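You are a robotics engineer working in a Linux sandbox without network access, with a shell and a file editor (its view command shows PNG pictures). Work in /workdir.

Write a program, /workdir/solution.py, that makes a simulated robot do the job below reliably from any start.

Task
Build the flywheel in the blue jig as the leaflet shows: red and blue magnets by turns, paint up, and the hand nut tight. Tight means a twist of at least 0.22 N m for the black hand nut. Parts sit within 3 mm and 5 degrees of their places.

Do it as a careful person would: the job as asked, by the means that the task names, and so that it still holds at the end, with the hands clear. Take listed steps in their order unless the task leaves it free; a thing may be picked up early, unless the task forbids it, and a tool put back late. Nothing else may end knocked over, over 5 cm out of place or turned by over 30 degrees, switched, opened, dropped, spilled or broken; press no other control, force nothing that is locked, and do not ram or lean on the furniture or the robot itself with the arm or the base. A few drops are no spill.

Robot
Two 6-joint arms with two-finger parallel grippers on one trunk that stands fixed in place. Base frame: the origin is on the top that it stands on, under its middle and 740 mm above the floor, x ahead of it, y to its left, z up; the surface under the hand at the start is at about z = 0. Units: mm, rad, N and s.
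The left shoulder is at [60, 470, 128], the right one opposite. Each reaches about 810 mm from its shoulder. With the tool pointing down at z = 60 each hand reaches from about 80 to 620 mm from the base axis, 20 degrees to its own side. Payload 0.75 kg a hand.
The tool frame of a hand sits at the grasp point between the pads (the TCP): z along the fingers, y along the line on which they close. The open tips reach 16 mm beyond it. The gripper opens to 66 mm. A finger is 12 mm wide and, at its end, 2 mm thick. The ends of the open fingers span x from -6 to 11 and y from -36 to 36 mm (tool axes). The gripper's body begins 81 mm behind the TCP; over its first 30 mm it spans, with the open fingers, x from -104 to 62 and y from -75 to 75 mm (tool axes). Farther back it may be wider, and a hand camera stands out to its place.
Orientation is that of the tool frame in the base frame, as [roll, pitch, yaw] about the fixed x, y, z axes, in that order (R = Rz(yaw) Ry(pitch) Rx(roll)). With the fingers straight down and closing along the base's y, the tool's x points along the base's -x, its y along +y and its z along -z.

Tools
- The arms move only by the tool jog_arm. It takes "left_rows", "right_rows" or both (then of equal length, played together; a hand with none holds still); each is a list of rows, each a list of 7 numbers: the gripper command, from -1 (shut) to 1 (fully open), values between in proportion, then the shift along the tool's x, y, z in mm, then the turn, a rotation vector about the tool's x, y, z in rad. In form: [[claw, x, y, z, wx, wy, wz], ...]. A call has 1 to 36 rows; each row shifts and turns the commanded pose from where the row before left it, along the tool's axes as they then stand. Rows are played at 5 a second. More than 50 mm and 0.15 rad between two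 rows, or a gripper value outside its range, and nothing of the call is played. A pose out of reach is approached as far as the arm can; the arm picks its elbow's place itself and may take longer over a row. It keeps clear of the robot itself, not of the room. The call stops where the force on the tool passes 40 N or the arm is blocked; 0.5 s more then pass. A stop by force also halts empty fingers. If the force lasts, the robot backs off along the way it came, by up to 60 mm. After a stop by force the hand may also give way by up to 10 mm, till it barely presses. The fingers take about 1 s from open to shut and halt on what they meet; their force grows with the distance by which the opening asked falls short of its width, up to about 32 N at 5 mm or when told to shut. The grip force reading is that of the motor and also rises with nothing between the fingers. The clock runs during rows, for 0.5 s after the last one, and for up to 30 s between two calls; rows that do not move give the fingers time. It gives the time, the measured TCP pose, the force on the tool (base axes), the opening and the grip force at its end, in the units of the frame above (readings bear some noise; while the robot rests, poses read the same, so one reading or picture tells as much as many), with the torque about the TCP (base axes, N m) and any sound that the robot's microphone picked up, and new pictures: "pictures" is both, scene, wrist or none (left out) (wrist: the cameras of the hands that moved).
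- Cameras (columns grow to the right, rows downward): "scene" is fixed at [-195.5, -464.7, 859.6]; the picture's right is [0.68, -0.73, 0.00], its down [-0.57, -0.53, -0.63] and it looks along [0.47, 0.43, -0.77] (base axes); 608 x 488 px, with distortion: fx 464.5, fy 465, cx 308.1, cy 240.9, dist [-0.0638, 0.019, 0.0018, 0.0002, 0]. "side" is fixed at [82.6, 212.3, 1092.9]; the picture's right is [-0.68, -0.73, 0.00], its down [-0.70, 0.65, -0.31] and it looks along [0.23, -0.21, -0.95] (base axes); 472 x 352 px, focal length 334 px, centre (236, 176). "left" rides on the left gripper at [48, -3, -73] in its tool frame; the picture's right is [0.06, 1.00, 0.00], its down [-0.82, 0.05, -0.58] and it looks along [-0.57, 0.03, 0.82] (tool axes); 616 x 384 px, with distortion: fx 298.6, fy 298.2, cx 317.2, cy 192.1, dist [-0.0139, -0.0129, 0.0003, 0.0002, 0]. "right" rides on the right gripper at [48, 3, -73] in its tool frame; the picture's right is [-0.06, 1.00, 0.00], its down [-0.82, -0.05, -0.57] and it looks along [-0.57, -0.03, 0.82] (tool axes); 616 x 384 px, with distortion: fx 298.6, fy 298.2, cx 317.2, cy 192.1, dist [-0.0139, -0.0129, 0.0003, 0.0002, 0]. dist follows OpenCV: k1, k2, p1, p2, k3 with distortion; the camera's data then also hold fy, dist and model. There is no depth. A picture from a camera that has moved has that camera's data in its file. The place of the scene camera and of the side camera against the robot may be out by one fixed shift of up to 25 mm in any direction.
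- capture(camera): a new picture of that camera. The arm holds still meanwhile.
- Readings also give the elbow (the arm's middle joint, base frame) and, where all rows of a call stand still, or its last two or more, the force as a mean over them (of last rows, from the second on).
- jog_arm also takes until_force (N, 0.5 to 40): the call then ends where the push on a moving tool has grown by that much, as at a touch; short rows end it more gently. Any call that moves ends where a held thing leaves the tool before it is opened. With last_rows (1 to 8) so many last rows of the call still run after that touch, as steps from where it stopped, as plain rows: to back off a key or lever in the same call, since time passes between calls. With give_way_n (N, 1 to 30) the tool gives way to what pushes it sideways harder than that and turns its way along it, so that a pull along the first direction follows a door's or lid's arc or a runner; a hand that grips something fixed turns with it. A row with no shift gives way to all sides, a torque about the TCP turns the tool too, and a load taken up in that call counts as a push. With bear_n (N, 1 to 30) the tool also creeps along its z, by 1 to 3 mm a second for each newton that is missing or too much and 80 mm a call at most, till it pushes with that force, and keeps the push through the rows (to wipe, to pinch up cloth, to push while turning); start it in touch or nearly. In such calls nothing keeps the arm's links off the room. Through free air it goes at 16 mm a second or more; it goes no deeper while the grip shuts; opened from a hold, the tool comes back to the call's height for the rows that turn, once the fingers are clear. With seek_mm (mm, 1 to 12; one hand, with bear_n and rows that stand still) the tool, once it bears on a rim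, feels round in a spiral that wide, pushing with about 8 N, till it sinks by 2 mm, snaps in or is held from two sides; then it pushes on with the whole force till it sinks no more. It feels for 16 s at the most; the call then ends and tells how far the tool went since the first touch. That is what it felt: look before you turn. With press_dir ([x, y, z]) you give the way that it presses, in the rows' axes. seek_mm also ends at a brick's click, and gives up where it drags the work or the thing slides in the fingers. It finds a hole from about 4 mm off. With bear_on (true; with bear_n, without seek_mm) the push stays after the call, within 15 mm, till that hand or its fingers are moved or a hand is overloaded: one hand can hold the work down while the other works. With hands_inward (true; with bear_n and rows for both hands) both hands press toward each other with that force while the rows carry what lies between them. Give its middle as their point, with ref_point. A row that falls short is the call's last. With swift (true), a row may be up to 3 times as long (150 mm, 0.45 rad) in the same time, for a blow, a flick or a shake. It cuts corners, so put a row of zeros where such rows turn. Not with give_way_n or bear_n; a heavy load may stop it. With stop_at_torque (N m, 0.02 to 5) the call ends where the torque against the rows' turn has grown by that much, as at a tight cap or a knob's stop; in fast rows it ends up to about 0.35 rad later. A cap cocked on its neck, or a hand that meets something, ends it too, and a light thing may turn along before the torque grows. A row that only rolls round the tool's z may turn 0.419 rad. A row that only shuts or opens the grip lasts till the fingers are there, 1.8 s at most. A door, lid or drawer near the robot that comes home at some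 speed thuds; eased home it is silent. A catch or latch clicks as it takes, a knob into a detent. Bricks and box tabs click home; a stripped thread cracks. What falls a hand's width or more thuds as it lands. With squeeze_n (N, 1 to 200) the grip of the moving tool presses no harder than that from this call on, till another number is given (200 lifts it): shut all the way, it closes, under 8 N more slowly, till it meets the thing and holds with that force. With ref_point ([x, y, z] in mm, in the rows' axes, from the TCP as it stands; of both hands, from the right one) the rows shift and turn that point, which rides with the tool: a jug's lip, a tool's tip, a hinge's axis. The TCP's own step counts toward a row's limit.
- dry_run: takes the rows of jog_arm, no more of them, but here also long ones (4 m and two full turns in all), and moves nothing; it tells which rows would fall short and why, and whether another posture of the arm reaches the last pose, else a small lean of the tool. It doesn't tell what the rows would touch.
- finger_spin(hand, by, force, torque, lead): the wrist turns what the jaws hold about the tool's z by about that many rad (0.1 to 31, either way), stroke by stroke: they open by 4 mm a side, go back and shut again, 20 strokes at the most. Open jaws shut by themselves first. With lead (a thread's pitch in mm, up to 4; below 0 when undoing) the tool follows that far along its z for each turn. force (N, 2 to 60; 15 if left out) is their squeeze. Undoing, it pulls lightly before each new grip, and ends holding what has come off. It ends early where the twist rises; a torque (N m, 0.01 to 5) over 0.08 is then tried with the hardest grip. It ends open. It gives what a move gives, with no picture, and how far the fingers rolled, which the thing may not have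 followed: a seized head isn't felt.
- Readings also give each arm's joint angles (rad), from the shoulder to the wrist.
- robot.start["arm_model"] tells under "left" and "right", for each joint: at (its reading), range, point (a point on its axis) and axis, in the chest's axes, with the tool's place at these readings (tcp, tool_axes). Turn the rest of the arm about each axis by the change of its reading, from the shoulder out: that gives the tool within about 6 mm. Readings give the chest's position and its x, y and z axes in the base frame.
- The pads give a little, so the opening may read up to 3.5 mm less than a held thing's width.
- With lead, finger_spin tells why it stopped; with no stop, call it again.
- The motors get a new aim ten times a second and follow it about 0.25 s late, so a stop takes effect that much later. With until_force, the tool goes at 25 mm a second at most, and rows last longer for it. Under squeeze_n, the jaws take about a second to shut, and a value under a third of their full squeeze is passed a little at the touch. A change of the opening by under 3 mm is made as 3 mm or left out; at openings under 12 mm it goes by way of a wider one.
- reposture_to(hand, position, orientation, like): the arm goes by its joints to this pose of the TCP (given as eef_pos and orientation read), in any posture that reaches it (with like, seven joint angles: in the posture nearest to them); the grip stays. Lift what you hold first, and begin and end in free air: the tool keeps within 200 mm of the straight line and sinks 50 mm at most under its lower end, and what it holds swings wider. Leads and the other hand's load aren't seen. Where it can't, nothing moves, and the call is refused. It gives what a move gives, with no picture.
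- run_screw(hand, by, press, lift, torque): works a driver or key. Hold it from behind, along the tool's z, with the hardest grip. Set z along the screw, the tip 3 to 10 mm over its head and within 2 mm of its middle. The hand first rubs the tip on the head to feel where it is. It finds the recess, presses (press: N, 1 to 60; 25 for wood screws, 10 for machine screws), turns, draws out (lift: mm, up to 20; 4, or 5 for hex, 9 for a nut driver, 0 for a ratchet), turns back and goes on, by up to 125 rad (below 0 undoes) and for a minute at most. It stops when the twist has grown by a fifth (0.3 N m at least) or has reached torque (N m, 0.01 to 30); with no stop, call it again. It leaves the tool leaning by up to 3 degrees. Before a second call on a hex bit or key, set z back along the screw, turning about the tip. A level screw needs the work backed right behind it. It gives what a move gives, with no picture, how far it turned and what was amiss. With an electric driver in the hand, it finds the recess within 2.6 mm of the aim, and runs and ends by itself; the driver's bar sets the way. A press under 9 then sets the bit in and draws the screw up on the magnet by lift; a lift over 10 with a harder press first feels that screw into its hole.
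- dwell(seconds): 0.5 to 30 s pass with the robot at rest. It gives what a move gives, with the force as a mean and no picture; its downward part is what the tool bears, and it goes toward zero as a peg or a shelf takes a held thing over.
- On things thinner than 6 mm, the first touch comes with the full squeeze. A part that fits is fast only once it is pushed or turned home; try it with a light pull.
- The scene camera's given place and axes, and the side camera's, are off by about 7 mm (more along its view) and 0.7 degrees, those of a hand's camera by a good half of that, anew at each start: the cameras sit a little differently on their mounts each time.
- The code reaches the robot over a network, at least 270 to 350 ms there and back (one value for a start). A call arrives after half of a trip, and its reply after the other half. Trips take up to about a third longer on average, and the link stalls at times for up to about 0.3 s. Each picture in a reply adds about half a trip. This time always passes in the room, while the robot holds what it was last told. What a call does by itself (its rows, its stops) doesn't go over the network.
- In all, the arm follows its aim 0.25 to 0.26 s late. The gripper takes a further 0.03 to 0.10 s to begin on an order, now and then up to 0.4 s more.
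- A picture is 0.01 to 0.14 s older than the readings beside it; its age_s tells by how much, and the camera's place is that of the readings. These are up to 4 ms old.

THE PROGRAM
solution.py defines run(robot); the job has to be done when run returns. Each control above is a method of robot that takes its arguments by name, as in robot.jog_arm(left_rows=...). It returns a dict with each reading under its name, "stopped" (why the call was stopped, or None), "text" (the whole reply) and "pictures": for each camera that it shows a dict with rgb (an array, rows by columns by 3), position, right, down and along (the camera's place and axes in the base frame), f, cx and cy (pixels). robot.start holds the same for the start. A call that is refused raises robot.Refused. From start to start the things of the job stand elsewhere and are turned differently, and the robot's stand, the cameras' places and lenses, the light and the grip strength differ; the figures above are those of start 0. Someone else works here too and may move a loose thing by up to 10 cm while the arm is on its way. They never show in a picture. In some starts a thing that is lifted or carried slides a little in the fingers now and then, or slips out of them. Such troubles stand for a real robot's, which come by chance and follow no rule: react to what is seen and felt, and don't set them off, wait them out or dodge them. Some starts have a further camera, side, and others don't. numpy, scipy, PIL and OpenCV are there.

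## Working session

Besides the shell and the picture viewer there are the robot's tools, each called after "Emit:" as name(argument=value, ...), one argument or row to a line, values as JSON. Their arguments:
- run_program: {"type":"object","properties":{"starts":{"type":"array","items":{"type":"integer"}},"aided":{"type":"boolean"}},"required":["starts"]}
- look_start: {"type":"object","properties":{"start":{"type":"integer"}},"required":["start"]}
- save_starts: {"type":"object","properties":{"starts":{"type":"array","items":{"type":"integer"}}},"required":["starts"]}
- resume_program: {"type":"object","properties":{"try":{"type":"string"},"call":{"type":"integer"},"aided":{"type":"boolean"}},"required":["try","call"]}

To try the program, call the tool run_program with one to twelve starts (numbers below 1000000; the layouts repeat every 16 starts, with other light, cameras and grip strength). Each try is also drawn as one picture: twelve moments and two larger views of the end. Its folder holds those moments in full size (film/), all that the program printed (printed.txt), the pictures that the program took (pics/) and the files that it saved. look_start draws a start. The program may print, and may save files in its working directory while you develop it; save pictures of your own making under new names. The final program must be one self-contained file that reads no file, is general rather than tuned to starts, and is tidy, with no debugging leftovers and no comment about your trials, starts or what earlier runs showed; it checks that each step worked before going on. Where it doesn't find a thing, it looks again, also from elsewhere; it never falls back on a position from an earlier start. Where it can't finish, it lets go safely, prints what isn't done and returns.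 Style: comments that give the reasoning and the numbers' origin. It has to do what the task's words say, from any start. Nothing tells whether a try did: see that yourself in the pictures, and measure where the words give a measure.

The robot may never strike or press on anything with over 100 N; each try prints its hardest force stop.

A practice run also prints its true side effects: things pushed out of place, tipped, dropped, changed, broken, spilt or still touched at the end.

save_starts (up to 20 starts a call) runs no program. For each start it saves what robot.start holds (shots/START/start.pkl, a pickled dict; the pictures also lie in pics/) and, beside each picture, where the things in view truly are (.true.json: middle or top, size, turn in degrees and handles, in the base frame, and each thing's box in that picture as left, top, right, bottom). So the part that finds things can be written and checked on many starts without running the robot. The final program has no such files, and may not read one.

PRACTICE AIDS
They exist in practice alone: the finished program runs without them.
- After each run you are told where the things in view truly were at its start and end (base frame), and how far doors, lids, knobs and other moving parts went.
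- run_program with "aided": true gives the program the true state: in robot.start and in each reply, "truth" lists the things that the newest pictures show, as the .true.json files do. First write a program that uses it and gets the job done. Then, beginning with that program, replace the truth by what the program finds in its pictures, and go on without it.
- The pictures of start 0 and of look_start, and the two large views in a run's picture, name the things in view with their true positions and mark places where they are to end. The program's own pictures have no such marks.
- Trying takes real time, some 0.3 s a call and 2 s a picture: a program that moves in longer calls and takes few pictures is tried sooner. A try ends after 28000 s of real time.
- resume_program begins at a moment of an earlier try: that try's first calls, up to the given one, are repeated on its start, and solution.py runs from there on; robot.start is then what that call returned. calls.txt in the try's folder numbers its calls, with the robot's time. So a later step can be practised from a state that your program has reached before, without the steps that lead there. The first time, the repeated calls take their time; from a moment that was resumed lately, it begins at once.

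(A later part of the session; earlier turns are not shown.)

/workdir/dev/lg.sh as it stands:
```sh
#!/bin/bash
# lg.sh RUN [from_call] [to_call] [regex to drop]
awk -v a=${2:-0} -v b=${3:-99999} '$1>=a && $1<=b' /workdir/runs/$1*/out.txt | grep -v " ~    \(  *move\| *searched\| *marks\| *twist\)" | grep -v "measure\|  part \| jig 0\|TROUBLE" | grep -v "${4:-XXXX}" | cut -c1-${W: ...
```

```bash
cd /workdir; grep -n "PART\|trouble" runs/018_start98/out.txt | sed -n 14,26p | cut -c1-140; W=170 dev/lg.sh 018_start98 292 312 " jig \|guide\|marks" | head -50;  grep "^29[5-9] .*move\|^30[0-5] .*move" runs/018_start98/out.txt | cut -c1-200
```

```text
605:176 604 PART red magnet 0.68 (388.4 -353.8 5.0 t0.0 h0.0) ('right', 1.4)
650:190 638 PART red magnet 0.68 (352.7 -312.6 -0.0 t0.0 h-28.8) ('right', 1.7)
705:204 688 PART red magnet 0.66 (303.8 -353.6 5.0 t0.0 h0.0) ('right', 1.4)
761:217 724 PART red magnet 0.46 (164.7 -301.4 -0.0 t0.0 h-14.4) ('right', 1.6)
818:231 766 PART blue magnet 0.77 (409.4 -462.2 -0.0 t0.0 h-72.0) ('right', 1.3)
859:243 801 PART blue magnet 0.65 (345.6 -408.8 5.0 t0.0 h0.0) ('right', 1.5)
904:257 838 PART blue magnet 0.65 (192.7 -472.6 -0.0 t0.0 h43.2) ('right', 2.1)
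924:261 858 trouble: the fingers met something
927:262 859 PART blue magnet 1.54 (193.3 -474.6 1.0 t3.3 h-135.4) ('right', 3.9)
935:265 873 trouble: the fingers met something
938:266 874 PART blue magnet 1.57 (193.2 -473.9 0.8 t0.7 h-135.7) ('right', 4.0)
958:271 898 trouble: the fingers met something
961:272 899 PART blue magnet 1.55 (192.9 -473.4 1.0 t0.8 h-136.2) ('right', 5.5)
292 962    check seated 0.42 = 0.60 0.70, 1.00 [1.2 -0.9 -0.3|0.0 0.1 -2.8] proud 0.44 = 0.55 0.79 [1.2 -0.9 2.6|-0.3 0.2 0.4]
292 962 PART blue magnet 1.58 (193.3 -473.9 0.9 t0.7 h-135.8) ('right', 6.0)
293 970    fit blue magnet 0.42 = 0.55 0.76, 1.00 (195.9 -475.8 0.4 t0.6 h-131.7) [2.4 -1.7 -0.4|-0.6 -1.0 4.1]
293 970    fit blue magnet 0.02 = 0.15 0.15, 1.00 (206.5 -462.7 3.3 t90.2 h-131.9) [4.4 1.5 -8.5|64.6 -62.6 2.6]
293 970    fit blue magnet 0.03 = 0.15 0.17, 1.00 (207.4 -462.4 5.4 t90.0 h41.5) [4.2 2.9 -8.6|-92.2 -86.6 126.1]
293 970    fit blue magnet 0.42 = 0.46 0.93, 1.00 (193.1 -473.3 24.7 t179.4 h-12.5) [-0.1 0.7 -0.2|128.3 124.8 1.1]
293 970    fit blue magnet 0.61 = 0.66 0.93, 1.00 (193.2 -473.1 1.2 t0.6 h-135.8) [-0.2 0.8 0.3|-0.1 -0.5 0.0]
293 970    fit blue magnet 0.74 = 0.80 0.92, 1.00 (195.1 -475.7 3.2 t8.2 h-135.6) [0.7 -0.4 2.2|-6.8 -5.6 0.2]
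293 970    fit blue magnet 0.29 = 0.32 0.93, 1.00 (192.9 -473.1 26.7 t171.7 h-143.4) [0.7 -0.4 2.0|122.5 119.4 -0.5]
294 976    fit blue magnet 0.60 = 0.77 0.77, 1.00 (192.8 -474.2 1.4 t2.1 h-134.1) [-0.6 0.3 0.5|-2.8 -0.3 1.8]
294 976    fit blue magnet 0.66 = 0.80 0.83, 1.00 (192.1 -475.0 0.3 t0.3 h-135.6) [-1.2 -0.9 -0.6|-0.9 -0.2 0.3]
294 976    fit blue magnet 0.66 = 0.80 0.83, 1.00 (192.1 -475.2 0.2 t0.5 h-134.8) [-1.3 -1.1 -0.7|-1.1 -0.5 1.0]
294 976    fit blue magnet 0.15 = 0.21 0.72, 1.00 (192.0 -475.0 24.2 t179.7 h133.8) [-1.3 -1.1 -0.7|128.0 125.3 -0.0]
294 976    plan cost 6.1 lean 10 opening 16.2 goal 0
295 981    fit blue magnet 0.60 = 0.69 0.87, 1.00 (192.9 -473.4 1.0 t0.2 h-136.1) [0.8 1.5 0.7|0.3 0.1 -0.6]
296 984    at [-21.8   -0.28 -43.97]
296 984 trouble: the fingers met something
297 986 PART blue magnet 1.54 (192.9 -473.4 1.0 t0.2 h-136.1) ('right', 7.8)
298 994    fit blue magnet 0.58 = 0.70 0.82, 1.00 (193.0 -473.3 0.4 t0.7 h-135.9) [0.2 -0.1 -0.5|0.6 0.1 0.2]
298 994    plan cost 8.0 lean 20 opening 16.2 goal 0
299 997    fit blue magnet 0.55 = 0.69 0.80, 1.00 (193.3 -474.0 0.8 t0.6 h-135.7) [0.2 -0.7 0.4|-0.1 -0.0 0.2]
300 999    at [-11.36   2.09 -16.  ]
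300 999 trouble: the fingers met something
301 1000 PART blue magnet 1.58 (193.3 -474.0 0.8 t0.6 h-135.7) ('right', 8.0)
302 1009    fit blue magnet 0.42 = 0.55 0.77, 1.00 (196.3 -476.6 0.3 t0.3 h-130.7) [2.9 -2.3 -0.5|-0.8 -0.2 5.0]
302 1009    fit blue magnet 0.03 = 0.15 0.20, 1.00 (209.7 -463.7 2.9 t90.0 h-147.0) [5.6 3.0 -8.8|56.2 -70.1 -9.3]
302 1009    fit blue magnet 0.02 = 0.13 0.18, 1.00 (209.6 -461.0 5.8 t90.1 h41.9) [6.5 4.3 -8.2|-92.2 -87.1 125.9]
302 1009    fit blue magnet 0.43 = 0.45 0.94, 1.00 (193.1 -473.4 24.6 t179.8 h47.9) [-0.3 0.7 -0.2|128.5 125.2 0.1]
302 1009    fit blue magnet 0.63 = 0.67 0.94, 1.00 (192.9 -473.4 1.1 t0.5 h-135.9) [-0.3 0.7 0.3|-0.4 0.2 -0.2]
302 1009    fit blue magnet 0.66 = 0.71 0.93, 1.00 (194.3 -475.7 3.1 t6.6 h-135.7) [0.3 -0.3 2.2|-6.3 -3.5 -0.0]
302 1009    fit blue magnet 0.38 = 0.40 0.95, 1.00 (193.3 -473.6 26.8 t173.2 h-105.1) [-1.3 1.3 2.0|-124.6 -121.5 2.3]
303 1015    fit blue magnet 0.67 = 0.81 0.83, 1.00 (191.9 -474.5 0.6 t0.5 h-135.5) [-1.3 -0.3 -0.2|-0.8 0.2 0.1]
303 1015    fit blue magnet 0.65 = 0.80 0.81, 1.00 (192.2 -474.1 1.2 t1.1 h-134.9) [-1.0 0.3 0.3|-1.6 0.3 0.8]
303 1015    fit blue magnet 0.68 = 0.82 0.84, 1.00 (191.9 -474.6 0.5 t0.5 h-134.5) [-1.4 -0.4 -0.3|-1.1 -0.1 1.2]
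303 1015    fit blue magnet 0.16 = 0.22 0.72, 1.00 (191.9 -474.6 24.4 t179.6 h42.8) [-1.5 -0.5 -0.4|128.0 125.7 -0.2]
303 1015    plan cost 8.1 lean 10 opening 16.2 goal 0
304 1020    fit blue magnet 0.59 = 0.68 0.86, 1.00 (192.6 -473.5 0.9 t0.5 h-136.1) [0.7 0.9 0.3|-0.0 0.0 -0.5]
305 1022    at [-18.1   -0.51 -36.  ]
305 1022 trouble: the fingers met something
306 1024 PART blue magnet 1.55 (192.6 -473.5 0.9 t0.5 h-136.1) ('right', 9.6)
307 1031    fit blue magnet 0.56 = 0.68 0.82, 1.00 (193.1 -473.4 0.4 t0.7 h-136.0) [0.5 -0.1 -0.5|0.9 -0.2 0.1]
307 1031    plan cost 10.1 lean 10 opening 16.2 goal 0
309 1041    fit blue magnet 0.57 = 0.69 0.83, 1.00 (192.6 -473.4 1.1 t0.7 h-135.6) [-0.4 0.1 0.6|-0.4 0.4 0.4]
310 1043    at [-13.45   2.61 -16.13]
310 1043 trouble: the fingers met something
311 1045 PART blue magnet 1.56 (192.6 -473.4 1.1 t0.7 h-135.6) ('right', 9.7)
295 981 ~     move 26 miss [0.4 0.3 54.6|0.2 -0.6 0.3] dq [  -3.2 -133.5 -125.2   -7.6  249.3   19.5] way [-1.  1.  1.  1. -1. -1.] w 16.6
296 984 ~     move 9 miss [21.1 0.7 44.6|0.4 -3.3 0.9] dq [   9.5  -89.2 -122.3    7.9  157.9    6.6] way [ 1.  1.  1.  1. -1. -1.] w 16.6
297 986 ~     move 3 miss [15.2 -0.4 40.4|0.4 -2.2 0.9] dq [  -1.1  -41.2 -120.8    8.   127.5   -3.5] way [0. 0. 0. 0. 0. 0.] w 16.6
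298 994 ~     move 35 miss [15.3 -0.8 24.9|0.2 -2.5 0.2] dq [  5.6 -35.4 -73.9  14.2  69.6   4.7] way [-1.  1.  1.  1. -1. -1.] w 66.1
299 997 ~     move 12 miss [9.9 0.7 22.4|-0.0 -1.8 0.2] dq [ 11.2 -51.4 -57.    4.5  77.   18.4] way [ 1.  1.  1.  1. -1. -1.] w 16.6
300 999 ~     move 6 miss [11.0 -1.8 16.5|-0.4 -2.0 0.3] dq [  6.6 -42.7 -44.6  -2.1  51.2  11.6] way [-1.  1.  1.  1. -1. -1.] w 16.6
301 1000 ~     move 3 miss [8.1 -0.5 15.1|0.0 -1.3 -0.1] dq [  2.6 -28.3 -41.9   3.9  47.9   9.4] way [ 0. -1. -1. -1.  1.  1.] w 16.6
302 1009 ~     move 36 miss [7.0 -1.6 9.8|-0.2 -1.4 -0.0] dq [ -0.3 -17.7 -29.5   2.6  22.    1.7] way [-1.  1.  1.  1. -1. -1.] w 65.9
303 1015 ~     move 23 miss [5.1 -0.1 6.8|0.1 -0.8 -0.0] dq [ -6.7 -14.5 -18.6  -7.2  19.   -5.5] way [ 1.  1.  1. -1. -1.  1.] w 65.9
304 1020 ~     move 25 miss [1.6 -0.5 45.6|-0.2 -0.5 0.2] dq [   1.1 -111.8 -105.6  -12.1  207.6   23.8] way [-1.  1.  1.  1. -1. -1.] w 16.4
305 1022 ~     move 7 miss [17.5 0.9 36.5|0.3 -2.8 0.7] dq [ 10.  -78.6 -98.4   6.  130.6   7.6] way [ 1.  1.  1.  1. -1. -1.] w 16.4
```

```bash
cd /workdir; wc -l src/*
```

```text
   196 src/a_geometry.py
   286 src/b_shapes.py
   297 src/c_vision.py
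   127 src/d_calibration.py
   233 src/e_arms.py
   163 src/f_parts.py
   279 src/g_bench.py
   269 src/h_planner.py
   728 src/i_job.py
  2578 total
```

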